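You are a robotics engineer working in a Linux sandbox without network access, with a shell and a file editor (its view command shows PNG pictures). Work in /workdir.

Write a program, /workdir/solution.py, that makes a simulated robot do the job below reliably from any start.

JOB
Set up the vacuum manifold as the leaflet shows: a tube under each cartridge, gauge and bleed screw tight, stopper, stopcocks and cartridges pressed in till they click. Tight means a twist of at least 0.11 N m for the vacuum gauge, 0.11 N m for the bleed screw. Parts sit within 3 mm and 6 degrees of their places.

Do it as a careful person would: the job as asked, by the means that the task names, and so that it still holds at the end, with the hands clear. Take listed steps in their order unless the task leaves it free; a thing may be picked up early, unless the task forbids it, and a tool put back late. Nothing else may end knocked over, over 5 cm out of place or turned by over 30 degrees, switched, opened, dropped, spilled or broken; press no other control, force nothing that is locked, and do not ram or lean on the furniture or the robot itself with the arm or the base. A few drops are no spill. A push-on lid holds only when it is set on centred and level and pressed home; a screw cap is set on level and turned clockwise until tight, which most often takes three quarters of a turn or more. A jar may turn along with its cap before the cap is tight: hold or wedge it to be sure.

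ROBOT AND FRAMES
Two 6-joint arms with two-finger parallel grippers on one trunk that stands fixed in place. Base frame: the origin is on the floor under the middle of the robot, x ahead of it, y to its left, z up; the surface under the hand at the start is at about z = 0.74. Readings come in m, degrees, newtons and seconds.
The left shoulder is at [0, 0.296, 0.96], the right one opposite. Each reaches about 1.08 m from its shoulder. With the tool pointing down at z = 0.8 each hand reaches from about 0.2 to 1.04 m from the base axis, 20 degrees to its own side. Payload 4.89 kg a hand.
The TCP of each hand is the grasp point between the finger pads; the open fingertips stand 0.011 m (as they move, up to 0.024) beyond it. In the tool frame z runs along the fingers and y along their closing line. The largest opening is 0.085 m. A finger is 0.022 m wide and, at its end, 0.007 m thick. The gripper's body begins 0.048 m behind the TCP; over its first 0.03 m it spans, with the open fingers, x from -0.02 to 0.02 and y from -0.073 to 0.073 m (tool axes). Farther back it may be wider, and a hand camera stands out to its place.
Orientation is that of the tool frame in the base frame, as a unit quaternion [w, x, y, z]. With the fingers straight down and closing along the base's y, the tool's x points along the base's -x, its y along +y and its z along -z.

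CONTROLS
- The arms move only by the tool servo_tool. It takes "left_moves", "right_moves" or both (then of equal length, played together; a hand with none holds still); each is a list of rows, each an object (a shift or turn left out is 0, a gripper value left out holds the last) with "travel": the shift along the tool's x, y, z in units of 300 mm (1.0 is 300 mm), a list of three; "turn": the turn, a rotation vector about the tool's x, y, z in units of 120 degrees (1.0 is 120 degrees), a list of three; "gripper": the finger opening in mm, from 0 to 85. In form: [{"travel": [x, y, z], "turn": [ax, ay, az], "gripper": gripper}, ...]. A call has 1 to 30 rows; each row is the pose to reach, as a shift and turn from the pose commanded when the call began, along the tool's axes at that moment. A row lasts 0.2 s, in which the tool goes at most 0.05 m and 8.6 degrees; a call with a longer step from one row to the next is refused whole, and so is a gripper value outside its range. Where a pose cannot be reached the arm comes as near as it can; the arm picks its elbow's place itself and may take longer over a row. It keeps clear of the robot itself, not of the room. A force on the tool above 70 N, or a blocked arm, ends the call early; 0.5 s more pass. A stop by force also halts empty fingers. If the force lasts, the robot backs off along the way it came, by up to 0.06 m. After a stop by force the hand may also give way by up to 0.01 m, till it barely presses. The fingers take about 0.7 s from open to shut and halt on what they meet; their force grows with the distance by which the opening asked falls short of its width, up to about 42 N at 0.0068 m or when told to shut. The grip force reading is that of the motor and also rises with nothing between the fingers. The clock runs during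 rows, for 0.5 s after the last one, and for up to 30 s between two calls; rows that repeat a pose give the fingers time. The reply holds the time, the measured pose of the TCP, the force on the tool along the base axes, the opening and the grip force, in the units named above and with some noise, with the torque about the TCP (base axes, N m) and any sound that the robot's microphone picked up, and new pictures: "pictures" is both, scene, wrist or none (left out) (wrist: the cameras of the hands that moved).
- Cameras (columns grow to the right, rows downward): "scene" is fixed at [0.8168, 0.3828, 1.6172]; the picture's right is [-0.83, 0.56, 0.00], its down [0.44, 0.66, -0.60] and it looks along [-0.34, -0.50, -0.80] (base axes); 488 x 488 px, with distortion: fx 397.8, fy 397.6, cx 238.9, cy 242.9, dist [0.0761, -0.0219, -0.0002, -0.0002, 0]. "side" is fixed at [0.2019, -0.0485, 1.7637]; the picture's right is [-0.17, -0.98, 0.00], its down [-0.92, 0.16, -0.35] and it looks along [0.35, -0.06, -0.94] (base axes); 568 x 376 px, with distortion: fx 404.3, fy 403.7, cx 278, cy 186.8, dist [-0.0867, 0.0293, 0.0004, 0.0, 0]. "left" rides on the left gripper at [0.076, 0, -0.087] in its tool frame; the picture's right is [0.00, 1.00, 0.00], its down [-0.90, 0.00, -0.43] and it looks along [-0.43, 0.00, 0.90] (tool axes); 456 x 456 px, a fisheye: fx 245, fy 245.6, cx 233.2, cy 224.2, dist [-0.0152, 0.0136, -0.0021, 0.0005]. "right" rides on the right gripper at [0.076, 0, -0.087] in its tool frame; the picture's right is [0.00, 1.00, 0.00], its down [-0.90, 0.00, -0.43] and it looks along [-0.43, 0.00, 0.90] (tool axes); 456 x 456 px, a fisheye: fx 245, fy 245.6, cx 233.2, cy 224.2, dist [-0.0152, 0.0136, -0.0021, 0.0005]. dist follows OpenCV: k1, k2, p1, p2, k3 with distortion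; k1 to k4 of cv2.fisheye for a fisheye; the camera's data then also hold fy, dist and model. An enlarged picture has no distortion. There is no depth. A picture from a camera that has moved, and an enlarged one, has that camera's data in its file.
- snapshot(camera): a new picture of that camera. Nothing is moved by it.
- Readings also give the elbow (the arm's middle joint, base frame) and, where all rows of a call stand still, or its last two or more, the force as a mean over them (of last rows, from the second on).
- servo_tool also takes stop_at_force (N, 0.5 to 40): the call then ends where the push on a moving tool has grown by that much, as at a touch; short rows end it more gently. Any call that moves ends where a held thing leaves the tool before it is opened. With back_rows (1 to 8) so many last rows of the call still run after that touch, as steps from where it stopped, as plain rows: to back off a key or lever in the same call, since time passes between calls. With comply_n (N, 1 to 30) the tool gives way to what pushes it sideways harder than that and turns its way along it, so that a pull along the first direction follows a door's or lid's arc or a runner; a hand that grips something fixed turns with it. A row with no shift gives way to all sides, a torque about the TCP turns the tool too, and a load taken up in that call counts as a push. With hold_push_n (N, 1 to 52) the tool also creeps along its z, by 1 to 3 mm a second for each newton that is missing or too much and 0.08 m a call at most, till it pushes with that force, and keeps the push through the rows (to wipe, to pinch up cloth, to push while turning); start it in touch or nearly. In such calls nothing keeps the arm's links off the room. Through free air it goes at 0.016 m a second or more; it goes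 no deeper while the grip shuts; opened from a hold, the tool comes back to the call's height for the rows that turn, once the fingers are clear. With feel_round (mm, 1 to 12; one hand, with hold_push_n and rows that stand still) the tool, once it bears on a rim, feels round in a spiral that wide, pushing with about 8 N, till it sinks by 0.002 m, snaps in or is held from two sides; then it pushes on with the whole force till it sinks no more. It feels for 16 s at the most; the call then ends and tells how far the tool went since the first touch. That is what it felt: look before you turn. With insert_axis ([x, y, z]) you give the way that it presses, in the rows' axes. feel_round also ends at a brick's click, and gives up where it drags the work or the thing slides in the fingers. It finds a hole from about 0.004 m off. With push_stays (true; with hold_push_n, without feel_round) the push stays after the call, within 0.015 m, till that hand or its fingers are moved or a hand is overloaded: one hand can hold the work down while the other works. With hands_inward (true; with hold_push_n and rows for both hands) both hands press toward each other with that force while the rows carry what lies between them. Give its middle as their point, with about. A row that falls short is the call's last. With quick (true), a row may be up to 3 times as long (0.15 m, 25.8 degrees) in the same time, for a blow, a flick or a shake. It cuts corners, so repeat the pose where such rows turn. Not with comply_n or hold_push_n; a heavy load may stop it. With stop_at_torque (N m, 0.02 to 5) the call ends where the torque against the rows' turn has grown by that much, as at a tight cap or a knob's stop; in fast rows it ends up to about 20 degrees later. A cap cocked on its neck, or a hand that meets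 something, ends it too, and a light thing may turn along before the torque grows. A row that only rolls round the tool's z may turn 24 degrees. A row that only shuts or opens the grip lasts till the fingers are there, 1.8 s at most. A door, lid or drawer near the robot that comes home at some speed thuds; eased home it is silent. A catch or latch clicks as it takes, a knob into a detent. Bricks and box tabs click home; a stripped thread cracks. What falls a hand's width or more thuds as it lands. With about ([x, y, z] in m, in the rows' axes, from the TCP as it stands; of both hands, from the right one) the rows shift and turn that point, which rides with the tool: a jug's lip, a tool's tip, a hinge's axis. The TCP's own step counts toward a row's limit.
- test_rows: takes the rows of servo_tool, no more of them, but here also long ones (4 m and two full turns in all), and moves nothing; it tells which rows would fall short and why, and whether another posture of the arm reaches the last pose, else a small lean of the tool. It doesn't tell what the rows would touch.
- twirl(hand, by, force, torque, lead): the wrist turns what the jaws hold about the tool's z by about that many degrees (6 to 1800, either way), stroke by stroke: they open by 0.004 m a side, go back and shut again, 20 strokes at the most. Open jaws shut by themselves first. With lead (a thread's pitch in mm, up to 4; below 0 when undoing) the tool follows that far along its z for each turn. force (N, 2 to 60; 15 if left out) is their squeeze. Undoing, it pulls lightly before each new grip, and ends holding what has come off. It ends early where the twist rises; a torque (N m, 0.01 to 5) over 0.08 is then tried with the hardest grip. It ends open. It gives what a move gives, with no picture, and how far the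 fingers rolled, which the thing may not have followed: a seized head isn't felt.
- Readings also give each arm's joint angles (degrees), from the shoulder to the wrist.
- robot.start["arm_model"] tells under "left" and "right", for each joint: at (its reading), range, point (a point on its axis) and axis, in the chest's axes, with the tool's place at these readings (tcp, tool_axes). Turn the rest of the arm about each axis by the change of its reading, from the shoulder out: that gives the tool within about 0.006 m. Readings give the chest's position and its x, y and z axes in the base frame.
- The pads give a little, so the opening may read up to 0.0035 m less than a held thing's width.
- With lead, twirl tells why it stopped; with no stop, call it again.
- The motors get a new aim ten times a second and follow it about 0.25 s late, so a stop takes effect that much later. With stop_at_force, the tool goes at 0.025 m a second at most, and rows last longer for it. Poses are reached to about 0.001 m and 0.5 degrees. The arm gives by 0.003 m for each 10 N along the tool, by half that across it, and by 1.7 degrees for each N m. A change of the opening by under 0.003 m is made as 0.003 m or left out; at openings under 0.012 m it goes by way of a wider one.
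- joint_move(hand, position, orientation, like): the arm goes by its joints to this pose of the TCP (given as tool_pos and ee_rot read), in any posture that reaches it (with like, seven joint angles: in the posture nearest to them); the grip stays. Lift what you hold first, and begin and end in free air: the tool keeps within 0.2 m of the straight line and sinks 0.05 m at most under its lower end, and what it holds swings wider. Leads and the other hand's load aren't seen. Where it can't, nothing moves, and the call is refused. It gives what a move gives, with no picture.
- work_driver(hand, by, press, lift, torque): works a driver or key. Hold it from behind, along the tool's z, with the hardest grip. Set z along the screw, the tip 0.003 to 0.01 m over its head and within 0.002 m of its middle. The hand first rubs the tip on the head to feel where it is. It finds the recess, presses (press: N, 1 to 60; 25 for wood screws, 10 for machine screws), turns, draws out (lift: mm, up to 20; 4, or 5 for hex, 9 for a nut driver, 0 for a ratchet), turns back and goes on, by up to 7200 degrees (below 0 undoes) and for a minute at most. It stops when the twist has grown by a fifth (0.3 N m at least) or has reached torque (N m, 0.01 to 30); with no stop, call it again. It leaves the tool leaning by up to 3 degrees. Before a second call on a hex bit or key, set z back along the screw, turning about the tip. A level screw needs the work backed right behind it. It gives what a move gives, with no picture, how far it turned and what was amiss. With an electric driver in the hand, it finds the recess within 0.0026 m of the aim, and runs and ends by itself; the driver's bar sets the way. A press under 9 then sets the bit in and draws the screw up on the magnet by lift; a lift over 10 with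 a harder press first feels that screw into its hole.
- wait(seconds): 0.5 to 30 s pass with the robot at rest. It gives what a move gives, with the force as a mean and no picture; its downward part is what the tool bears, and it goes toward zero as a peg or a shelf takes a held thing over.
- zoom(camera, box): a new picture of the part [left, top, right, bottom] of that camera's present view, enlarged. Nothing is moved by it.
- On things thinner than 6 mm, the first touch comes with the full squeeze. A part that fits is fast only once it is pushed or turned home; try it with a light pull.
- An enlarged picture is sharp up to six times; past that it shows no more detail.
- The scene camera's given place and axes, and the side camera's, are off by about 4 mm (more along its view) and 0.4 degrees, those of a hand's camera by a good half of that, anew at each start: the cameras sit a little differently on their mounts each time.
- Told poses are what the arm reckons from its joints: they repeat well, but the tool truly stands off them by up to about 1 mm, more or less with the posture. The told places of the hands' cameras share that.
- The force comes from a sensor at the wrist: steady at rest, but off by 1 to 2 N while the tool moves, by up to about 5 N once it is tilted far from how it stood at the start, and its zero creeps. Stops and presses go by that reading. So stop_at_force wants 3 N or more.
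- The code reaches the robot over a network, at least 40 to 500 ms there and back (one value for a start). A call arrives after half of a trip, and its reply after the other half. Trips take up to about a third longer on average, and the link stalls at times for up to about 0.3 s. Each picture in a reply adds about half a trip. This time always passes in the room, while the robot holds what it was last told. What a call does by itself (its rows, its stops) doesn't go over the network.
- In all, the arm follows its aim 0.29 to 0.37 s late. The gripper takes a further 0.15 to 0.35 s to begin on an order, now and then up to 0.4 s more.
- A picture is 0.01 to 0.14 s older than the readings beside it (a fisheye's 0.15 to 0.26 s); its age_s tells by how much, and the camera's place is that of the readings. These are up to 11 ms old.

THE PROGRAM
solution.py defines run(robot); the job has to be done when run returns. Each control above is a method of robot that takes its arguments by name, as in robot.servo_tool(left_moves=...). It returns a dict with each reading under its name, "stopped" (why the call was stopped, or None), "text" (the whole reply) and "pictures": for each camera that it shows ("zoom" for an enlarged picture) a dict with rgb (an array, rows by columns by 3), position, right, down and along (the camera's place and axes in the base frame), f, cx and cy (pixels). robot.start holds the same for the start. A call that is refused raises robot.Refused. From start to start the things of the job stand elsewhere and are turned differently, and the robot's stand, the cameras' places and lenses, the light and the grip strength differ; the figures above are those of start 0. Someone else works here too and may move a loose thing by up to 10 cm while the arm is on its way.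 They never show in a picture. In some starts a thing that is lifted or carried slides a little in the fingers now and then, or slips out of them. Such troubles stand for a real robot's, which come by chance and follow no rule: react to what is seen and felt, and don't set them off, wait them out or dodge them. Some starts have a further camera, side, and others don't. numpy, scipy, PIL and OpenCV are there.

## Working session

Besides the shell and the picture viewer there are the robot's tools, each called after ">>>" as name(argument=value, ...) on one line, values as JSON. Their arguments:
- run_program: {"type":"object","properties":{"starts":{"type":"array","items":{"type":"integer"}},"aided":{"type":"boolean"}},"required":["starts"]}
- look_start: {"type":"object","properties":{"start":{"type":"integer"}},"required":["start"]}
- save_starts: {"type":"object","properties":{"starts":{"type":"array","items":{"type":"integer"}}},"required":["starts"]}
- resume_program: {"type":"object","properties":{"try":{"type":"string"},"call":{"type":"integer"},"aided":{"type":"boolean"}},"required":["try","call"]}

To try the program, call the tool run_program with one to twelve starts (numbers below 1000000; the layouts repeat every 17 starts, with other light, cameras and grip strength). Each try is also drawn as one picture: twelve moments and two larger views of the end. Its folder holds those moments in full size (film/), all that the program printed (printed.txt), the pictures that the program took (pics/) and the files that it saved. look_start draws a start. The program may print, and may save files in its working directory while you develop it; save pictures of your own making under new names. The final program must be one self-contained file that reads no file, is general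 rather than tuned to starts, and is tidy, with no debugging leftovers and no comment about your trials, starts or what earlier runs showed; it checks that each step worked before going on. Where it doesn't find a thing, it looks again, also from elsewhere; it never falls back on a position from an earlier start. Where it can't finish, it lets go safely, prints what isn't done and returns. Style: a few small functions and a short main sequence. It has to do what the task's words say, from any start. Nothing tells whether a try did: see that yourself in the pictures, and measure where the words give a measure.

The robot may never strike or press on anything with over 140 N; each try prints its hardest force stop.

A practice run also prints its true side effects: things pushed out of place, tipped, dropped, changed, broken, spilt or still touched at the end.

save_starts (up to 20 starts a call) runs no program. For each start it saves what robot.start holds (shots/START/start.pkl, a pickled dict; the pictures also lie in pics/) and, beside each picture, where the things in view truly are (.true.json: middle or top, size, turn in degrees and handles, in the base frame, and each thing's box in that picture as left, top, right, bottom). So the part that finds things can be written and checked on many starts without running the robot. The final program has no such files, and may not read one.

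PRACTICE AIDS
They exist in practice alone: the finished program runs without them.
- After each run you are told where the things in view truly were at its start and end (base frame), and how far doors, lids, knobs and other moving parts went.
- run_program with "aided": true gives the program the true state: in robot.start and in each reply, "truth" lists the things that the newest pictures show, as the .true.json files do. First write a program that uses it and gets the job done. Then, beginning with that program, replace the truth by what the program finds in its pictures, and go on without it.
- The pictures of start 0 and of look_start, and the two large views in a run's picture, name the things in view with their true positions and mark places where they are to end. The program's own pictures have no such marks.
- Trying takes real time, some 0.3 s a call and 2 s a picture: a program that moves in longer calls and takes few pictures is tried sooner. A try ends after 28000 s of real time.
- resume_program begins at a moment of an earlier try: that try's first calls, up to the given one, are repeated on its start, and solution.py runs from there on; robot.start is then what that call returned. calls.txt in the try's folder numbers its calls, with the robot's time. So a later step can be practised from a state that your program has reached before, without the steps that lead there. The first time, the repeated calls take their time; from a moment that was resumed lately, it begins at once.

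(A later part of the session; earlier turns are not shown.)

```bash
cd /workdir && cat src/a_geom.py src/b_arm.py
```

```text
"""Sets up the vacuum manifold: rack, tubes, lid, gauge, bleed screw, stopper, stopcocks, cartridges.

Lengths are in mm, angles in degrees, poses are 4 x 4 matrices in the base frame. Everything is
found with the hand cameras. A part that lies on its side is picked up by one hand and passed to
the other, which takes it from its top end and puts it in.
"""
import functools
import itertools
from collections import namedtuple

import cv2
import numpy as np
from scipy import fft, ndimage
from scipy.spatial.transform import Rotation

X, Y, Z = np.eye(3)
inv = np.linalg.inv
norm = np.linalg.norm


class Trouble(Exception):
    """A step did not work."""


# ---------------------------------------------------------------- poses and solids

def pose(rotation=np.eye(3), position=(0, 0, 0)):
    result = np.eye(4)
    result[:3, :3], result[:3, 3] = rotation, position
    return result


def shift(x=0, y=0, z=0):
    return pose(position=(x, y, z))


def turn(axis, degrees):
    return pose(Rotation.from_rotvec(np.multiply(axis, degrees), degrees=True).as_matrix())


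def flat(x, y, z, yaw):
    return shift(x, y, z) @ turn(Z, yaw)


def yaw_of(frame):
    return np.degrees(np.arctan2(frame[1, 0], frame[0, 0]))


def spin_of(frame):
    return Rotation.from_matrix(frame[:3, :3]).as_rotvec(degrees=True)


def angle_between(a, b):
    return np.degrees(np.arccos(np.clip((np.sum(a[:3, :3] * b[:3, :3]) - 1) / 2, -1, 1)))


def apply(frame, points):
    return np.asarray(points, float) @ np.swapaxes(frame[..., :3, :3], -1, -2) + frame[..., None, :3, 3]


def spot(frame, x=0, y=0, z=0):
    return frame[:3, :3] @ (x, y, z) + frame[:3, 3]


def unit(vectors):
    return vectors / np.maximum(norm(vectors, axis=-1, keepdims=True), 1e-9)


def tilt_of(frame):
    return np.degrees(np.arccos(np.clip(frame[2, 2], -1, 1)))


def apart(a, b):
    return norm(a[:3, 3] - b[:3, 3])


def between(a, b, share):
    """The pose this share of the way from a to b."""
    change = inv(a) @ b
    return a @ shift(*change[:3, 3] * share) @ turn(spin_of(change), share)


def frame_along(z, x_hint, position=(0, 0, 0)):
    """The pose with this z axis whose x axis is nearest to the hint."""
    z = unit(np.asarray(z, float))
    y = unit(np.cross(z, np.add(x_hint, (1e-6, 2e-6, 0))))
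    return pose(np.column_stack([np.cross(y, z), y, z]), position)


DOWN = turn(Y, 180)


class Solid:
    """A box, or a cylinder along its z, given by its middle and half sizes."""

    def __init__(self, frame, half, is_round=False):
        self.frame, self.half, self.is_round = frame, np.array(half, float), is_round

    def at(self, frame):
        return Solid(frame @ self.frame, self.half, self.is_round)

    def points(self):
        return apply(self.frame, surface(tuple(self.half), self.is_round))

    def distance(self, points):
        local = np.abs((points - self.frame[:3, 3]) @ self.frame[:3, :3])
        if self.is_round:
            over = np.stack([np.hypot(local[..., 0], local[..., 1]), local[..., 2]], -1) - self.half[1:]
        else:
            over = local - self.half
        return norm(np.maximum(over, 0), axis=-1) + np.minimum(over.max(-1), 0)

    def hides(self, points, eye):
        """Which of the points lie behind the solid, seen from the eye."""
        start, way = (points - self.frame[:3, 3]) @ self.frame[:3, :3], (eye - points) @ self.frame[:3, :3] + 1e-9
        half = self.half - 0.25
        enter, leave = np.sort([(-half - start) / way, (half - start) / way], axis=0)
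        if self.is_round:
            square, cross, radial = ((a[:, :2] * b[:, :2]).sum(1) for a, b in ((way, way), (start, way), (start, start)))
            root = np.sqrt(np.maximum(cross ** 2 - square * (radial - half[0] ** 2), 0))
            enter[:, 0], leave[:, 0] = (-cross - root) / square, (-cross + root) / square
        return np.maximum(enter.max(1), 1.5 / norm(way, axis=1)) < np.minimum(leave.min(1), 1)


@functools.cache
def surface(half, is_round):
    """Points spread over a cylinder's side or along a box's edges."""
    x, y, z = (np.linspace(-h, h, int(np.clip(h // 5, 1, 4)) * 2 + 1) for h in half)
    if is_round:
        ring = np.radians(np.arange(0, 360, 30))
        return np.array([(half[0] * np.cos(a), half[0] * np.sin(a), h) for a in ring for h in z])
    return np.array([p for p in itertools.product(x, y, z) if np.isclose(np.abs(p), half).sum() > 1])


def box(x, y, z):
    spans = np.array([x, y, z], float)
    return Solid(shift(*spans.mean(1)), np.abs(spans[:, 1] - spans[:, 0]) / 2)


def cylinder(radius, low, high, x=0):
    return Solid(shift(x, 0, (low + high) / 2), (radius, radius, (high - low) / 2), True)


def placed(solids, frame):
    return [solid.at(frame) for solid in solids]


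def skin(solids):
    return np.vstack([solid.points for solid in solids])


def clearance(points, solids, radii=0, reach=70):
    """The least distance from points (or balls) to the solids, up to reach."""
    points = np.asarray(points)
    cloud = points.reshape(-1, 3)
    low, high = cloud.min(0), cloud.max(0)
    least = reach
    for solid in solids:
        if solid.distance((low + high) / 2) - norm(high - low) / 2 - np.max(radii) < least:
            least = min(least, (solid.distance(points) - radii).min())
    return least


# ---------------------------------------------------------------- the arms

UPPER_ARM, FOREARM, SIDESTEP, WRIST, TOOL = 425, 392, 134, 100, 242
JOINT_RANGE = np.array([(-110, 110), (-60, 100), (14, 148), (-40, 235), (22, 158), (-170, 170)])
CAMERA = shift(76, 0, -87) @ turn(Y, -25.5) @ turn(Z, 90)


def fingertip(gap):
    """How far the fingertips stand beyond the TCP at this opening."""
    return np.sqrt(57.15 ** 2 - (gap / 2 - 5.5) ** 2) - 32.9


@functools.cache
def gripper(gap):
    """The gripper's solids in the tool frame; the two pads come first."""
    tip, y = fingertip(gap), gap / 2
    fingers = [((-11, 11), (y, y + 6.8), (tip - 37, tip)),
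               ((-8, 8), (y + 6.8, y + 13), (tip - 37, tip - 6)),
               ((-20, 20), (y + 1, y + 16), (tip - 62, tip - 37)),
               ((-14, 14), (y + 16, y / 2 + 45), (-58, tip - 44)),
               ((-20, 20), (0, 66 + gap / 12), (-97, -58))]
    return ([box(x, np.multiply(side, ys), z) for x, ys, z in fingers for side in (1, -1)]
            + [box((-20, 20), (-25, 25), (-58, -46)), cylinder(40, -200, -97),
               box((-55, -31), (-20, 20), (-116, -78)), box((36, 97), (-17, 17), (-120, -83))])


def gripper_room(tool, gap, solids):
    """The clearance of the empty gripper at this pose."""
    parts = gripper(round(gap, 1))
    near = [solid for solid in solids if solid.half.max() < 40 and solid.distance(tool[:3, 3]) < 70]
    least = clearance(apply(tool, skin(parts)), solids)
    return min(least, clearance(apply(inv(tool), skin(near)), parts)) if near and least > 0 else least


class Chain:
    """The kinematics of one arm, elbow up. side is 1 for the right arm and -1 for the left."""

    def __init__(self, side, base):
        self.side, self.base = side, np.array(base, float)

    def joints(self, tool):
        """The joint angles for a tool pose; out of range where it is too near or too far."""
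        axis = tool[:3, 2]
        wrist = tool[:3, 3] - TOOL * axis - self.base
        radius = max(np.hypot(wrist[0], wrist[1]), SIDESTEP)
        swing = np.arctan2(wrist[1], wrist[0]) - self.side * np.arcsin(SIDESTEP / radius)
        out = np.array([np.cos(swing), np.sin(swing), 0])
        lean = np.arctan2(axis @ out, axis[2]) - np.pi / 2
        link = np.sin(lean) * out + np.cos(lean) * Z
        ahead, up = (wrist - WRIST * link) @ out, (wrist - WRIST * link)[2]
        cosine = (ahead ** 2 + up ** 2 - UPPER_ARM ** 2 - FOREARM ** 2) / (2 * UPPER_ARM * FOREARM)
        elbow = np.arccos(np.clip(cosine, -1, 1)) * (radius > SIDESTEP + 60)
        lift = np.arctan2(ahead, up) - np.arctan2(FOREARM * np.sin(elbow), UPPER_ARM + FOREARM * cosine)
        return np.degrees([
            self.side * swing, lift, elbow, (lift + elbow - lean + np.pi) % (2 * np.pi) - np.pi / 2,
            np.arccos(np.clip(self.side * axis @ np.cross(Z, out), -1, 1)),
            np.arctan2(self.side * tool[:3, 1] @ link, -tool[:3, 0] @ link)])

    def reaches(self, tool):
        angles = self.joints(tool)
        return bool(np.all((angles > JOINT_RANGE[:, 0]) & (angles < JOINT_RANGE[:, 1])))

    def shape(self, angles):
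        """The tool pose at these joint angles, and the arm as balls (middles and radii)."""
        swing, lift, elbow, pitch, bend, roll = np.radians(angles)
        out = np.array([np.cos(swing), self.side * np.sin(swing), 0])
        inward = self.side * np.cross(Z, out)
        lean = lift + elbow - pitch + np.pi / 2
        upper, fore, link, square = (np.sin(a) * out + np.cos(a) * Z
                                     for a in (lift, lift + elbow, lean, lean + np.pi / 2))
        axis = np.cos(bend) * inward + np.sin(bend) * square
        x = -np.cos(roll) * link - self.side * np.sin(roll) * np.cross(axis, link)
        knee = self.base + UPPER_ARM * upper
        end = knee + FOREARM * fore
        wrist = end + SIDESTEP * inward + WRIST * link
        rods = [(self.base + 138 * inward, knee + 138 * inward, 6, 60),
                (knee + 25 * inward, knee + 150 * inward, 3, 60),
                (knee + 7 * inward, end + 7 * inward, 8, 42),
                (end - 13 * inward, end + 127 * inward, 4, 42),
                (end + SIDESTEP * inward - 15 * link, wrist + 10 * link, 3, 42),
                (wrist - 20 * axis, wrist + 60 * axis, 3, 42)]
        middles = np.vstack([np.linspace(a, b, count) for a, b, count, _ in rods])
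        radii = np.concatenate([np.full(count, radius) for _, _, count, radius in rods])
        return pose(np.column_stack([x, np.cross(axis, x), axis]), wrist + TOOL * axis), middles, radii


class Hand:
    """One arm with its gripper and camera. What slips from it is noted in lost."""

    def __init__(self, robot, name, lost):
        self.robot, self.name, self.lost, self.heard = robot, name, lost, ""
        base = np.add(robot.start["chest position"], robot.start["arm_model"][name]["point"][0]) * 1000
        self.chain = Chain(1 if name == "right" else -1, base)
        self.lens = robot.start["pictures"][name]
        self.eye = CAMERA[:3, 3]
        self.park = shift(400, -340 * self.chain.side, 1100) @ DOWN
        self.thing = self.grasp = self.held = self.tries = self.other = None
        self.read(robot.start)
        self.aim = self.tool

    @property
    def load(self):
        return placed(self.thing.solids, self.held) if self.thing else []

    def read(self, reply):
        w, x, y, z = reply[self.name + "_ee_rot"]
        self.tool = pose(Rotation.from_quat([x, y, z, w]).as_matrix(),
                         np.multiply(reply[self.name + "_tool_pos"], 1000))
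        self.gap = reply[self.name + "_finger_gap"] * 1000
        self.force = np.array(reply[self.name + "_contact_force"])  # DEV
        self.torque = np.array(reply[self.name + "_torque"])  # DEV

    def call(self, control, **arguments):
        try:
            reply = getattr(self.robot, control)(**arguments)
        except self.robot.Refused as refusal:
            raise Trouble(f"a call for the {self.name} arm was refused: {refusal}") from refusal
        self.read(reply)
        self.other.read(reply)
        self.aim, self.heard = self.tool, self.heard + reply["text"]
        trace(self, control, arguments, reply)  # DEV
        for hand in (self, self.other):
            if hand.thing and hand.gap < 0.3:
                thing, hand.thing = hand.thing, None
                self.lost[thing] = hand.tool @ hand.held
                raise Trouble(f"the {thing.name} slipped from the fingers")
        return reply

    def servo(self, tools, gap=None, **options):
        """Sends the tool through these poses, one a row. Rows count from the aim, the pose last commanded."""
        rows = [{"travel": (step[:3, 3] / 300).tolist(), "turn": (spin_of(step) / 120).tolist()}
                | ({} if gap is None else {"gripper": float(np.clip(gap, 0, 85))}) for step in inv(self.aim) @ tools]
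        reply = self.call("servo_tool", **{self.name + "_moves": rows}, **options)
        if not reply["stopped"] and "hold_push_n" not in options and apart(tools[-1], self.tool) < 5:
            self.aim = between(tools[-1], self.tool, 0.2)
        return reply

    def line(self, goal, step=25, rest=2, **options):
        """Moves straight to the goal and rests there for some rows."""
        count = int(min(30 - rest, max(apart(self.aim, goal) / step, angle_between(self.aim, goal) / 7) + 1))
        return self.servo([between(self.aim, goal, (k + 1) / count) for k in range(count)] + [goal] * rest, **options)

    def stay(self, rows, **options):
        return self.servo([self.aim] * rows, **options)

    def press(self, force, **options):
        """Pushes straight down with this force."""
        return self.stay(8, hold_push_n=force, insert_axis=(-self.aim[2, :3]).tolist(), **options)

    def grip(self, gap):
        self.stay(2, gap=gap)
        return self.gap

    def body(self, tool):
        """The arm's links, its gripper and its load as solids, with the tool at this pose."""
        _, middles, radii = self.chain.shape(self.chain.joints(tool))
        links = [Solid(shift(*middle), (radius + 15,) * 3, True) for middle, radius in zip(middles, radii)]
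        return links + placed(gripper(round(self.gap)) + self.load, tool)

    def arm_fits(self, tool, solids):
        """Whether the arm reaches this pose with its links well clear of the solids."""
        if not self.chain.reaches(tool):
            return False
        _, middles, radii = self.chain.shape(self.chain.joints(tool))
        return clearance(middles, solids, radii) > 12

    def room_along(self, path, solids, gap):
        """The least clearance of the arm, gripper and load over a list of joint angles."""
        tools, middles, radii = map(np.array, zip(*map(self.chain.shape, path)))
        points = apply(tools, skin(gripper(round(gap)) + self.load))
        own = norm(points[:, ::7, None] - middles[:, None, :17], axis=-1) - radii[:, None, :17]
        return min(clearance(points, solids), clearance(middles, solids, radii), own.min() - 10)

    def route(self, goal, solids, gap):
        """Joint angles in short steps that lead to the goal clear of the solids, or None."""
        start, end = self.chain.joints(self.aim), self.chain.joints(goal)
        at_start, at_end = self.room_along([start], solids, gap), self.room_along([end], solids, gap)
        best, most = None, min(6, at_start - 1, at_end - 1)
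        for stops in self.detours(goal) if at_end > 0 else ():
            if all(map(self.chain.reaches, stops)):
                corners = [start, *map(self.chain.joints, stops), end]
                path = np.vstack([self.steps(a, b) for a, b in zip(corners, corners[1:])])
                room = self.room_along(path, solids, gap)
                if room >= most:
                    best, most = path, room
                if room >= min(20, at_start - 1, at_end - 1):
                    break
        return best

    def detours(self, goal):
        yield []
        top = max(self.tool[2, 3], goal[2, 3])
        for height in (top, top + 50, top + 110):
            over = [shift(z=height - end[2, 3]) @ end for end in (self.tool, goal)]
            yield from ([over[0]], [over[1]], over)
        yield from ([self.park], [self.park, over[1]], [over[0], self.park], [over[0], self.park, over[1]])
        chance = np.random.default_rng(0)
        for _ in range(150):
            yield [shift(*chance.uniform((-150, -100, 0), (30, 100, 200))) @ end for end in (self.tool, goal)]

    def steps(self, start, end):
        tools = [self.chain.shape(angles)[0] for angles in np.linspace(start, end, 9)]
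        count = 8 * max(max(norm(a[:3, 3] - b[:3, 3]) / 44, angle_between(a, b) / 7.6)
                        for a, b in zip(tools, tools[1:]))
        return np.linspace(start, end, int(count) + 2)[1:]

    def travel(self, goal, solids, gap=None):
        """Moves through free air to the goal, round the solids and the other arm."""
        solids = solids + self.other.body(self.other.tool)
        path = self.route(goal, solids, self.gap if gap is None else gap) if self.chain.reaches(goal) else None
        if path is None:
            raise Trouble(f"the {self.name} arm has no free way")
        tools = [self.chain.shape(angles)[0] for angles in path] + [goal] * 2
        for piece in np.array_split(tools, -(-len(tools) // 24)):
            if self.servo(piece, gap)["stopped"]:
                raise Trouble(f"the {self.name} arm was stopped on its way")
        if norm(self.tool[:3, 3] - goal[:3, 3]) > 10:
            raise Trouble(f"the {self.name} arm fell short")

    def look(self, point, width):
        """An enlarged picture that spans about this width around a point."""
        local = spot(inv(self.tool @ CAMERA), *point)
        off_axis = np.arctan2(norm(local[:2]), local[2])
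        middle = (self.lens["cx"], self.lens["cy"]) + self.lens["f"] * off_axis * unit(local[:2])
        half = max(38, self.lens["f"] * np.arctan(width / 2 / norm(local)))
        middle = np.clip(middle, half, np.array(self.lens["rgb"].shape[1::-1]) - half)
        corners = [int(round(v)) for v in (*(middle - half), *(middle + half))]
        return View(self.robot.zoom(camera=self.name, box=corners)["pictures"]["zoom"], self, norm(local))
```

```bash
cd /workdir && cat src/c_see.py src/d_models.py
```

```text
# ---------------------------------------------------------------- pictures and edge fitting

HUES = {"red": 0, "yellow": 45, "green": 135, "blue": 222, "purple": 272}


class View:
    """An enlarged picture with the place of its camera."""

    def __init__(self, picture, hand, distance):
        axes = np.column_stack([picture[name] for name in ("right", "down", "along")])
        self.eye = spot(hand.tool, *hand.eye)
        self.frame = pose(Rotation.from_matrix(axes).as_matrix(), self.eye)
        self.told = pose(self.frame[:3, :3], np.multiply(picture["position"], 1000))  # DEV
        self.hand, self.distance = hand, distance
        self.hand_solids = placed(gripper(round(hand.gap)), hand.tool)[:10]
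        self.focal, self.middle = picture["f"], np.array([picture["cx"], picture["cy"]])
        self.rgb = cv2.GaussianBlur(picture["rgb"].astype(np.float32), (0, 0), 0.8)
        self.size = np.array(self.rgb.shape[1::-1])
        keep(self, picture)  # DEV

    def project(self, points):
        local = (points - self.eye) @ self.frame[:3, :3]
        return self.middle + self.focal * local[..., :2] / np.maximum(local[..., 2:], 1)

    def rays(self, pixels):
        slopes = (np.reshape(pixels, (-1, 2)) - self.middle) / self.focal
        return unit(np.column_stack([slopes, np.ones(len(slopes))]) @ self.frame[:3, :3].T)

    def on_level(self, pixels, height):
        rays = self.rays(pixels)
        return self.eye + rays * ((height - self.eye[2]) / np.minimum(rays[:, 2:], -1e-3))

    def shows(self, points, margin=2):
        pixels = self.project(points)
        return np.all((pixels >= margin) & (pixels < self.size - 1 - margin), axis=-1)

    def sample(self, image, points):
        pixels = self.project(points).astype(np.float32)
        return cv2.remap(image, pixels[..., 0], pixels[..., 1], cv2.INTER_LINEAR, borderMode=cv2.BORDER_REPLICATE)

    def paints(self):
        """For each paint, how surely each pixel has it. White and black are told by the surroundings."""
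        balanced = self.rgb / np.median(self.rgb[::4, ::4], axis=(0, 1))
        hue = cv2.cvtColor(balanced, cv2.COLOR_RGB2HSV)[..., 0]
        vivid = np.clip((np.ptp(balanced, axis=2) / (balanced.max(2) + 0.15) - 0.27) / 0.14, 0, 1)
        maps = {name: vivid * (np.abs((hue - middle + 180) % 360 - 180) < 25) for name, middle in HUES.items()}
        grey = np.log(balanced.mean(2) + 0.1)
        window = int(min(11 * self.focal / self.distance, 41))
        grey -= cv2.resize(ndimage.median_filter(grey[4::8, 4::8], window), grey.shape[::-1])
        maps["white"] = np.clip(grey / 0.22, 0, 1) * (1 - vivid)
        maps["black"] = np.clip((-grey - 0.2) / 0.45, 0, 1) * (1 - vivid)
        return maps

    def covered(self, points, solids):
        """Which of the points lie behind these solids."""
        return np.any([np.zeros(len(points), bool), *(solid.hides(points, self.eye) for solid in solids)], axis=0)


# An edge is a row of point, tangent and contrast: 1 where the left side, seen from above, is the
# brighter one, -1 where it is the darker one, 0 where it may be either.

def circle(x, y, z, radius, contrast, count=24):
    angles = np.arange(count) * 2 * np.pi / count
    cos, sin, one = np.cos(angles), np.sin(angles), np.ones(count)
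    return np.column_stack([x + radius * cos, y + radius * sin, z * one, -sin, cos, 0 * one, contrast * one])


def segment(start, end, contrast, spacing=5):
    length = norm(np.subtract(end, start))
    count = max(2, int(length / spacing))
    points = np.add(start, np.outer((np.arange(count) + 0.5) / count, np.subtract(end, start)))
    return np.column_stack([points, np.tile([*np.subtract(end, start) / length, contrast], (count, 1))])


def rectangle(x, y, z, contrast, spacing=5):
    corners = [(x[0], y[0], z), (x[1], y[0], z), (x[1], y[1], z), (x[0], y[1], z)]
    return np.vstack([segment(a, b, contrast, spacing) for a, b in zip(corners, corners[1:] + corners[:1])])


def measure_edges(view, edges, frame, span, hiders=()):
    """Looks across each edge for its place: points, normals, offsets and strengths (0 to 1)."""
    points, tangents = apply(frame, edges[:, :3]), edges[:, 3:6] @ frame[:3, :3].T
    seen = view.shows(points)
    seen[seen] = ~view.covered(points[seen], [*hiders, *view.hand_solids])
    points, tangents, contrast = points[seen], tangents[seen], edges[seen, 6:]
    if not len(points):
        return points, points, np.zeros(0), np.zeros(0)
    normals = unit(np.cross(points - view.eye, tangents))
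    pixel = norm(frame[:3, 3] - view.eye) / view.focal
    reach = max(span, 1.5 * pixel)
    step = max(0.5 * pixel, reach / 12)
    offsets = np.arange(-int(reach / step) - 4, int(reach / step) + 5) * step
    profiles = view.sample(view.rgb, points[:, None] + normals[:, None] * offsets[:, None])
    slopes = ndimage.gaussian_filter1d(profiles, 1.2, axis=1, order=1) * max(1, 1.3 * pixel / step)
    rise = np.sqrt((slopes ** 2).mean(2)) * ((contrast == 0) | (contrast * slopes.sum(2) < 0))
    peaks = (rise >= np.roll(rise, 1, 1)) & (rise >= np.roll(rise, -1, 1)) & (np.abs(offsets) <= reach)
    strength = peaks * rise / (rise + 0.025 * (profiles.mean(2) + 25))
    best = np.clip(np.argmax(strength * (1 - 0.4 * (offsets / reach) ** 2), axis=1), 1, len(offsets) - 2)
    rows = np.arange(len(points))
    left, top, right = (rise[rows, best + k] for k in (-1, 0, 1))
    fine = np.clip((right - left) / np.maximum(2 * (2 * top - left - right), 1e-9), -0.5, 0.5)
    return points, normals, offsets[best] + fine * step, strength[rows, best]


def robust_solve(matrix, offsets, strengths, scale, stiffness, pull=0):
    solution = np.zeros(matrix.shape[1])
    for width in (2 * scale, scale, scale, scale / 2):
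        weighted = matrix.T * (strengths / (1 + ((offsets - matrix @ solution) / width) ** 2)) ** 2
        solution = np.linalg.solve(weighted @ matrix + np.diag(stiffness), weighted @ offsets + pull)
    return solution


def motion_rows(frame, points, normals):
    """How far each edge moves for a small shift (mm) and turn (degrees) of the frame in its own axes."""
    arms, normals = apply(inv(frame), points), normals @ frame[:3, :3]
    return np.column_stack([normals, np.radians(np.cross(arms, normals))])


def nudged(frame, step):
    return frame @ shift(*step[:3]) @ turn(step[3:], 1)


# How far a pose may be off, in mm along its axes and degrees about them.
UPRIGHT, ON_LEVEL, ANY_WAY = (9, 9, 5, 0, 0, 20), (9, 9, 0, 0, 0, 20), (9, 9, 9, 20, 20, 30)


def fit(views, model, frame, slack, spans=(4, 2.5, 1.5, 0.8, 0.5), hiders=(), axes=None):
    """Moves a model till its edges lie on those of the pictures. Gives its pose and a score of 0 to 1.

    The slack counts in the given axes. A round part may also seem a little thicker or thinner than it is.
    """
    axes = frame if axes is None else axes
    offset = inv(axes) @ frame
    stiffness, moved = (0.4 / np.maximum([*slack, 0.3 * isinstance(model, Part)], 1e-4)) ** 2, np.zeros(7)
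    for span in spans:
        found = [measure_edges(view, model.edges(view, frame), frame, span, hiders) for view in views]
        points, normals, offsets, strengths = (np.concatenate(column) for column in zip(*found))
        if len(points) < 12:
            return frame, 0
        swell = np.sum(unit(apply(inv(frame), points) * (1, 1, 0)) * (normals @ frame[:3, :3]), axis=1)
        matrix = np.column_stack([motion_rows(axes, points, normals), swell])
        step = robust_solve(matrix, offsets, strengths, max(span / 2, 0.3), stiffness, -stiffness * moved)
        axes, moved = nudged(axes, step[:6]), moved + (*step[:6], 0)
        frame = axes @ offset
    fit.swell = step[6]  # DEV
    pixel = max(norm(frame[:3, 3] - view.eye) / view.focal for view in views)
    return frame, np.mean(strengths / (1 + ((offsets - matrix @ step) / max(0.3, 0.8 * pixel)) ** 4))


def search(view, model, frames, cell=1.5):
    """Slides a model about from each of these poses over a picture laid flat. Gives the poses found, best first."""
    height = spot(frames[0], *model.middle)[2]
    corners = view.on_level(np.array([(0, 0), (1, 0), (0, 1), (1, 1)]) * view.size, height)[:, :2]
    low = np.maximum(corners.min(0), view.eye[:2] - 400)
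    shape = [fft.next_fast_len(int(n)) for n in (np.minimum(corners.max(0), view.eye[:2] + 400) - low) / cell + 1]
    grid = np.dstack([*(np.indices(shape) * cell + low[:, None, None]), np.full(shape, height)])
    flatten = cv2.GaussianBlur(np.log(view.sample(view.rgb, grid) + 25).mean(2), (0, 0), 0.7)
    slope = np.gradient(flatten, axis=0) + 1j * np.gradient(flatten, axis=1)
    field = fft.fft2(slope / (np.abs(slope) + 0.04) * view.shows(grid, 4))
    found = []
    for frame in frames:
        marks = np.vstack([model.middle, model.marks[:, :3]])
        places = view.on_level(view.project(apply(frame, marks)), height)[:, :2]
        cells = np.rint((places[1:] - places[0]) / cell).astype(int) % shape
        stamp = np.zeros(shape, np.complex64)
        np.add.at(stamp, tuple(cells.T), model.marks[:, 3:6] @ frame[:2, :3].T @ (1j, -1) * model.marks[:, 6])
        scores = fft.ifft2(field * fft.fft2(stamp).conj()).real
        middle = spot(frame, *model.middle)
        peak = view.on_level(view.project(grid[np.unravel_index(scores.argmax(), shape)]), middle[2])[0]
        found.append((scores.max(), shift(*peak - middle) @ frame))
    return [frame for _, frame in sorted(found, key=lambda item: -item[0])]
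# ---------------------------------------------------------------- the things
# Large things have x along their row of holes (gauge end first), y away from the printed numbers
# and their origin in the middle of their underside. Small parts have z along their axis and their
# origin at the tip of their stem.

TABLE = 740
TIGHT = 0.17
PORTS = np.arange(-70, 71, 28)
TUBE_SEATS = np.arange(-76, 77, 38)
BOSS = 119
RIM = 97
ROUND = range(0, 360, 15)
LEANS = (0, 15, -15, 30, -30)

# A grasp is the tool's pose in a thing's frame, the width gripped, the opening to come with, a cost
# and what it is good for: to "seat" the thing, to "pass" it to the other hand or only to "shift" it.
Grasp = namedtuple("Grasp", "pose width opening cost use")

# A seat is the thing that carries it, the pose on that, the turns about z that are as good, and the
# height over it from which the way leads straight down.
Seat = namedtuple("Seat", "carrier pose yaws rise")


def from_above(tip, width, opening, cost=0, yaws=ROUND, leans=(0,), aside=0):
    """Grasps with the fingertips at this point; at yaw 0 they close along the thing's y."""
    return [Grasp(flat(*tip, yaw) @ DOWN @ turn(Y, lean) @ shift(aside, 0, -fingertip(width)), width, opening,
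                  cost + abs(lean), "seat") for lean in leans for yaw in yaws]


class Pads:
    """The edges of a hand's own finger pads, by which its camera is calibrated."""

    def edges(self, view, frame):
        tip, lines = fingertip(view.hand.gap), []
        for side in (1, -1):
            y = side * view.hand.gap / 2
            lines += [segment((11, y + 1.75 * side, tip - 35), (11, y + 1.75 * side, tip - 4), -side, 1),
                      segment((11, y + 6.85 * side, tip - 35), (11, y + 6.85 * side, tip - 4), side, 1),
                      segment((10.4, y + 0.5 * side, tip - 1), (10.4, y + 6 * side, tip - 1), side, 0.4),
                      segment((-11, y, tip - 28), (-11, y, tip - 5), side, 1),
                      segment((-7, y, tip), (7, y, tip), side, 1)]
        return np.vstack(lines)


class Fixture:
    """A large thing.

    marks are edges on one level, to search by. slab (half length, half width, low, high, contrast)
    is a block whose outline shows. glances are the points to look at for an exact measure, and
    sure is the least score of a fit that is believed.
    """

    def __init__(self, name, solids, marks, more=(), slab=None, glass=(), glances=(), sure=0.5, tops=(), seat=None):
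        self.name, self.opaque, self.solids = name, solids, [*solids, *glass]
        self.marks, self.more, self.slab = np.vstack(marks), more, slab
        self.glances, self.sure, self.tops, self.seat = glances, sure, tops, seat
        self.middle = np.array([0, 0, self.marks[0, 2]])

    def edges(self, view, frame):
        lines = [self.marks, *self.more]
        if self.slab:
            x, y, low, high, contrast = self.slab
            corners = np.array([(-x, -y), (x, -y), (x, y), (-x, y)])
            eye = spot(inv(frame), *view.eye)[:2]
            for a, b in zip(corners, np.roll(corners, -1, 0)):
                z = low if (eye - a) @ (a + b) > 0 else high
                lines.append(segment((*a, z), (*b, z), contrast, min(5, norm(b - a) / 30)))
        lines = np.vstack(lines)
        return lines[~view.covered(apply(frame, lines[:, :3]), placed(self.opaque, frame))]


def tube_stand(count):
    """The tube stand with tubes left in its last seats."""
    rims = [circle(x, 0, 79, radius, side) for x in TUBE_SEATS[5 - count:] for radius, side in ((8, 1), (6.9, -1))]
    holes = [circle(x, 0, 32, 8.8, -1) for x in TUBE_SEATS[:5 - count]]
    marks, more = (rims, holes) if count > 2 else (holes, rims)
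    return Fixture("tube stand", [box((-99, 99), (-25, 25), (0, 32))], marks, more, slab=(99, 25, 0.3, 31.7, 0), sure=0.42)


TANK = Fixture(
    "tank", [box((-149, 149), (-50, 50), (0, 4))],
    [rectangle((-135.7, -95.3), (-48.8, -38.8), 4, 1, 1.5), rectangle((-149, 149), (-50, 50), 4, -1, 8)],
    slab=(149, 50, 0.3, 3.7, -1), glances=[(-105, -45, 4), (105, -45, 4)], sure=0.33,
    glass=[box((-143.5, 143.5), (-36.5, 36.5), (4, 9)), box((143.5, 170), (-7, 7), (10, 40))]
    + [box((-143.5, 143.5), (32.5 * side, 36.5 * side), (9, RIM)) for side in (1, -1)]
    + [box((139.5 * side, 143.5 * side), (-36.5, 36.5), (9, RIM)) for side in (1, -1)])
RACK = Fixture(
    "rack", [box((-98, 98), (-14, 14), (0, 45)), box((-138, 138), (-14, 14), (0, 4)),
             box((-104, -98), (-31, 31), (0, 76)), box((98, 104), (-31, 31), (0, 76))],
    [circle(x, 0, 45, 8.5, -1) for x in PORTS]
    + [segment((-90 * side, -13.9 * side, 45), (90 * side, -13.9 * side, 45), 1, 8) for side in (1, -1)],
    [rectangle((x - 3, x + 3), (-31, 31), 75.8, 0, 4) for x in (-101, 101)]
    + [segment((-90, y, 0.2), (90, y, 0.2), 0, 6) for y in (-13.9, 13.9)],
    glances=[(-55, 0, 45), (55, 0, 45)], seat=Seat(TANK, shift(z=9), (0, 180), 100),
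    tops=[grasp for x in (-101, 101) for grasp in from_above((x, 0, 53), 6, 26, 0, (90, -90), (*LEANS, 45, -45, 60, -60))])
LID = Fixture(
    "lid", [box((-145, 145), (-38, 38), (6, 13.5)), box((-139, 139), (-32, 32), (0, 6)),
            box((-88, 88), (-13, 13), (13.5, 29.8)), cylinder(10, 13.5, 25.8, -BOSS), cylinder(10, 13.5, 25.8, BOSS)],
    [circle(x, 0, 30, 10.9, -1, 32) for x in PORTS[:5]] + [circle(x, 0, 30, 4.35, 1, 8) for x in PORTS[:5]],
    [circle(PORTS[5], 0, 28.9, 2.3, -1, 12)] + [circle(x, 0, 25.7, 9.9, 0, 20) for x in (-BOSS, BOSS)],
    slab=(145, 38, 6.3, 13.2, 0), glances=[(-65, 0, 30), (65, 0, 30)], seat=Seat(TANK, shift(z=91), (0,), 20),
    tops=from_above((0, 0, 16.5), 26, 46, 0, (0, 180)) + from_above((0, 0, 19), 26, 46, 0, (0, 180), LEANS[1:]))
WIDE_HOLES = [(0, -48, 12), (80, -48, 12)]
PLATE = Fixture(
    "parts plate", [box((-98.5, 98.5), (-72.5, 66.5), (0, 12))],
    [circle(x, y, 12, 3, -1, 10) for x in range(-80, 81, 40) for y in (48, 0)]
    + [circle(-80, -48, 12, 3, -1, 10)] + [circle(*hole, 5.5, -1, 12) for hole in WIDE_HOLES])
STAND = tube_stand(5)

# The places on the large things where holes and marks look like small parts.
LOOKALIKES = {PLATE: [cylinder(2, 11, 13).at(shift(x, y)) for x, y, _ in WIDE_HOLES],
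              LID: [box((-90, 60), (-13, 13), (28, 31)), cylinder(7, 13, 26, -BOSS), cylinder(7, 13, 26, BOSS)],
              **{fixture: fixture.opaque for fixture in (TANK, RACK, STAND)}}


def surroundings(plate):
    """The walls, the window sill, the leaflets and the other kit, which stand round the parts plate."""
    leaflets = [box((0, 10), y, (0, 312)).at(shift(x) @ turn(Y, 30))
                for x, y in ((140, (-271, 149)), (119, (730, 1150)))]
    return placed([box((-900, 700), (-400, -278), (0, 1500)), box((350, 700), (-400, 1600), (0, 1500)),
                   box((272, 400), (191, 1600), (160, 208)), box((-95, 100), (612, 760), (0, 65)),
                   box((-190, 100), (815, 1200), (0, 130)), *leaflets], shift(*plate[:3, 3]))


class Part:
    """A small part made of sections (radius, low, high, paint) and perhaps a fin.

    tops are the grasps by which it is put into its seat; holds are the stretches (low, high, width)
    by which it can be picked up from the side. lie is its tilt when it lies on the table.
    """

    def __init__(self, name, sections, seat, tops, holds, fin=None, more=(), sure=0.45, lie=90):
        self.name, self.sections, self.seat, self.tops, self.holds, self.fin = name, sections, seat, tops, holds, fin
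        self.solids = self.opaque = [cylinder(*section[:3]) for section in sections] + [fin] * bool(fin)
        self.paints = [section[3] for section in sections] + [sections[-1][3]] * bool(fin)
        self.length, self.sure, self.lie = sections[-1][2], sure, lie
        self.middle = np.array([0, 0, self.length / 2])
        self.glances = [self.middle]
        self.rims = np.vstack([*more, *(circle(0, 0, z, radius - 0.2, 0, int(4 * radius + 8))
                                        for radius, low, high, _ in sections for z in (high - 0.15, low + 0.15)[:1 + (high - low > 1.5)])])

    def edges(self, view, frame):
        eye = spot(inv(frame), *view.eye)
        lines = [self.rims]
        for radius, low, high, _ in self.sections:
            spread = np.arccos(min(1, radius / np.hypot(eye[0], eye[1])))
            for angle in np.arctan2(eye[1], eye[0]) + np.array([spread, -spread]):
                x, y = radius * np.cos(angle), radius * np.sin(angle)
                if high - low > 3 and spread > 0.5:
                    lines.append(segment((x, y, low + 1), (x, y, high - 1), 0, 1.2))
        if self.fin:
            (x, _, z), (dx, dy, dz) = self.fin.frame[:3, 3], self.fin.half - 0.2
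            for y in (-dy, dy):
                corners = [(x - dx, y, z - dz), (x + dx, y, z - dz), (x + dx, y, z + dz), (x - dx, y, z + dz)]
                lines += [segment(a, b, 0, 1) for a, b in zip(corners, corners[1:])]
        lines = np.vstack(lines)
        return lines[~view.covered(apply(frame, lines[:, :3]), placed(self.solids, frame))]


STEM = (2.15, 0, 9)
TUBES = [Part(f"tube {number}", [(6, 0, 3, "white"), (8, 3, 52, "white"), (8, 52, 68, "white"), (8.1, 68, 75, "white")],
              Seat(RACK, shift(x, 0, 4.5), ROUND, 95), from_above((0, 0, 55), 16, 28) + from_above((0, 0, 64), 16, 28, 40),
              [(4, 30, 16), (25, 52, 16), (50, 75, 16)], more=[circle(0, 0, 75, 6.9, -1, 32)], sure=0.3)
         for number, x in enumerate(PORTS[:5], 1)]
THREAD = [(4.5, 0, 9, "yellow"), (8, 9, 17, "yellow")]
GAUGE = Part("gauge", [*THREAD, (20.1, 17, 35, "steel"), (18.3, 35, 36.2, "white")],
             Seat(LID, shift(-BOSS, 0, 17), ROUND, 22),
             from_above((0, 0, 22), 40, 56, leans=LEANS) + from_above((0, 0, 28), 40, 56, 40), [(9, 16.3, 16), (17, 36, 40)])
BLEED = Part("bleed screw", [*THREAD, (14.1, 17, 31, "yellow")], Seat(LID, shift(BOSS, 0, 17), ROUND, 22),
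             from_above((0, 0, 19), 28, 43, leans=LEANS) + from_above((0, 0, 24), 28, 43, 40), [(9, 16.3, 16), (17, 31, 28)])
STOPPER = Part("stopper", [(*STEM, "black"), (6.5, 9, 25, "black")], Seat(LID, shift(PORTS[5], 0, 21), ROUND, 20),
               from_above((0, 0, 13), 13, 25) + from_above((0, 0, 18), 13, 25, 40), [(0, 7.5, 4.3), (9, 25, 13)])
STOPCOCKS = [Part(f"{colour} stopcock", [(*STEM, "white"), (6.5, 9, 35, colour)], Seat(LID, flat(x, 0, 21, -90), (0,), 20),
                  from_above((3.5, 0, 17), 20, 32, 0, (90, -90)) + from_above((0, 0, 29), 13, 23, 60),
                  [(0, 7.5, 4.3), (29, 35, 13)], box((6, 13.5), (-2, 2), (12, 28)), [circle(0, 0, 33.6, 2.4, -1, 16)])
             for colour, x in zip(HUES, PORTS)]
CARTRIDGES = [Part(f"{colour} cartridge", [(*STEM, "white"), (7.75, 9, 27, "white"), (7.75, 27, 68.5, colour),
                                           (7.75, 68.5, 71, "white"), (10.5, 71, 73, "white")],
                   Seat(LID, shift(x, 0, 47), ROUND, 20),
                   from_above((0, 0, 37), 15.5, 29, leans=(-45,), aside=-6) + from_above((0, 0, 44), 15.5, 27, 20, leans=(-45,), aside=1),
                   [(9, 28, 15.5), (9, 19, 15.5), (0, 7.5, 4.3), (25, 47, 15.5), (46, 68, 15.5)],
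                   more=[circle(0, 0, 73, 6.7, 0, 24)], lie=87.5)
              for colour, x in zip(HUES, PORTS)]
FITTINGS = [GAUGE, BLEED, STOPPER, *STOPCOCKS, *CARTRIDGES]
```

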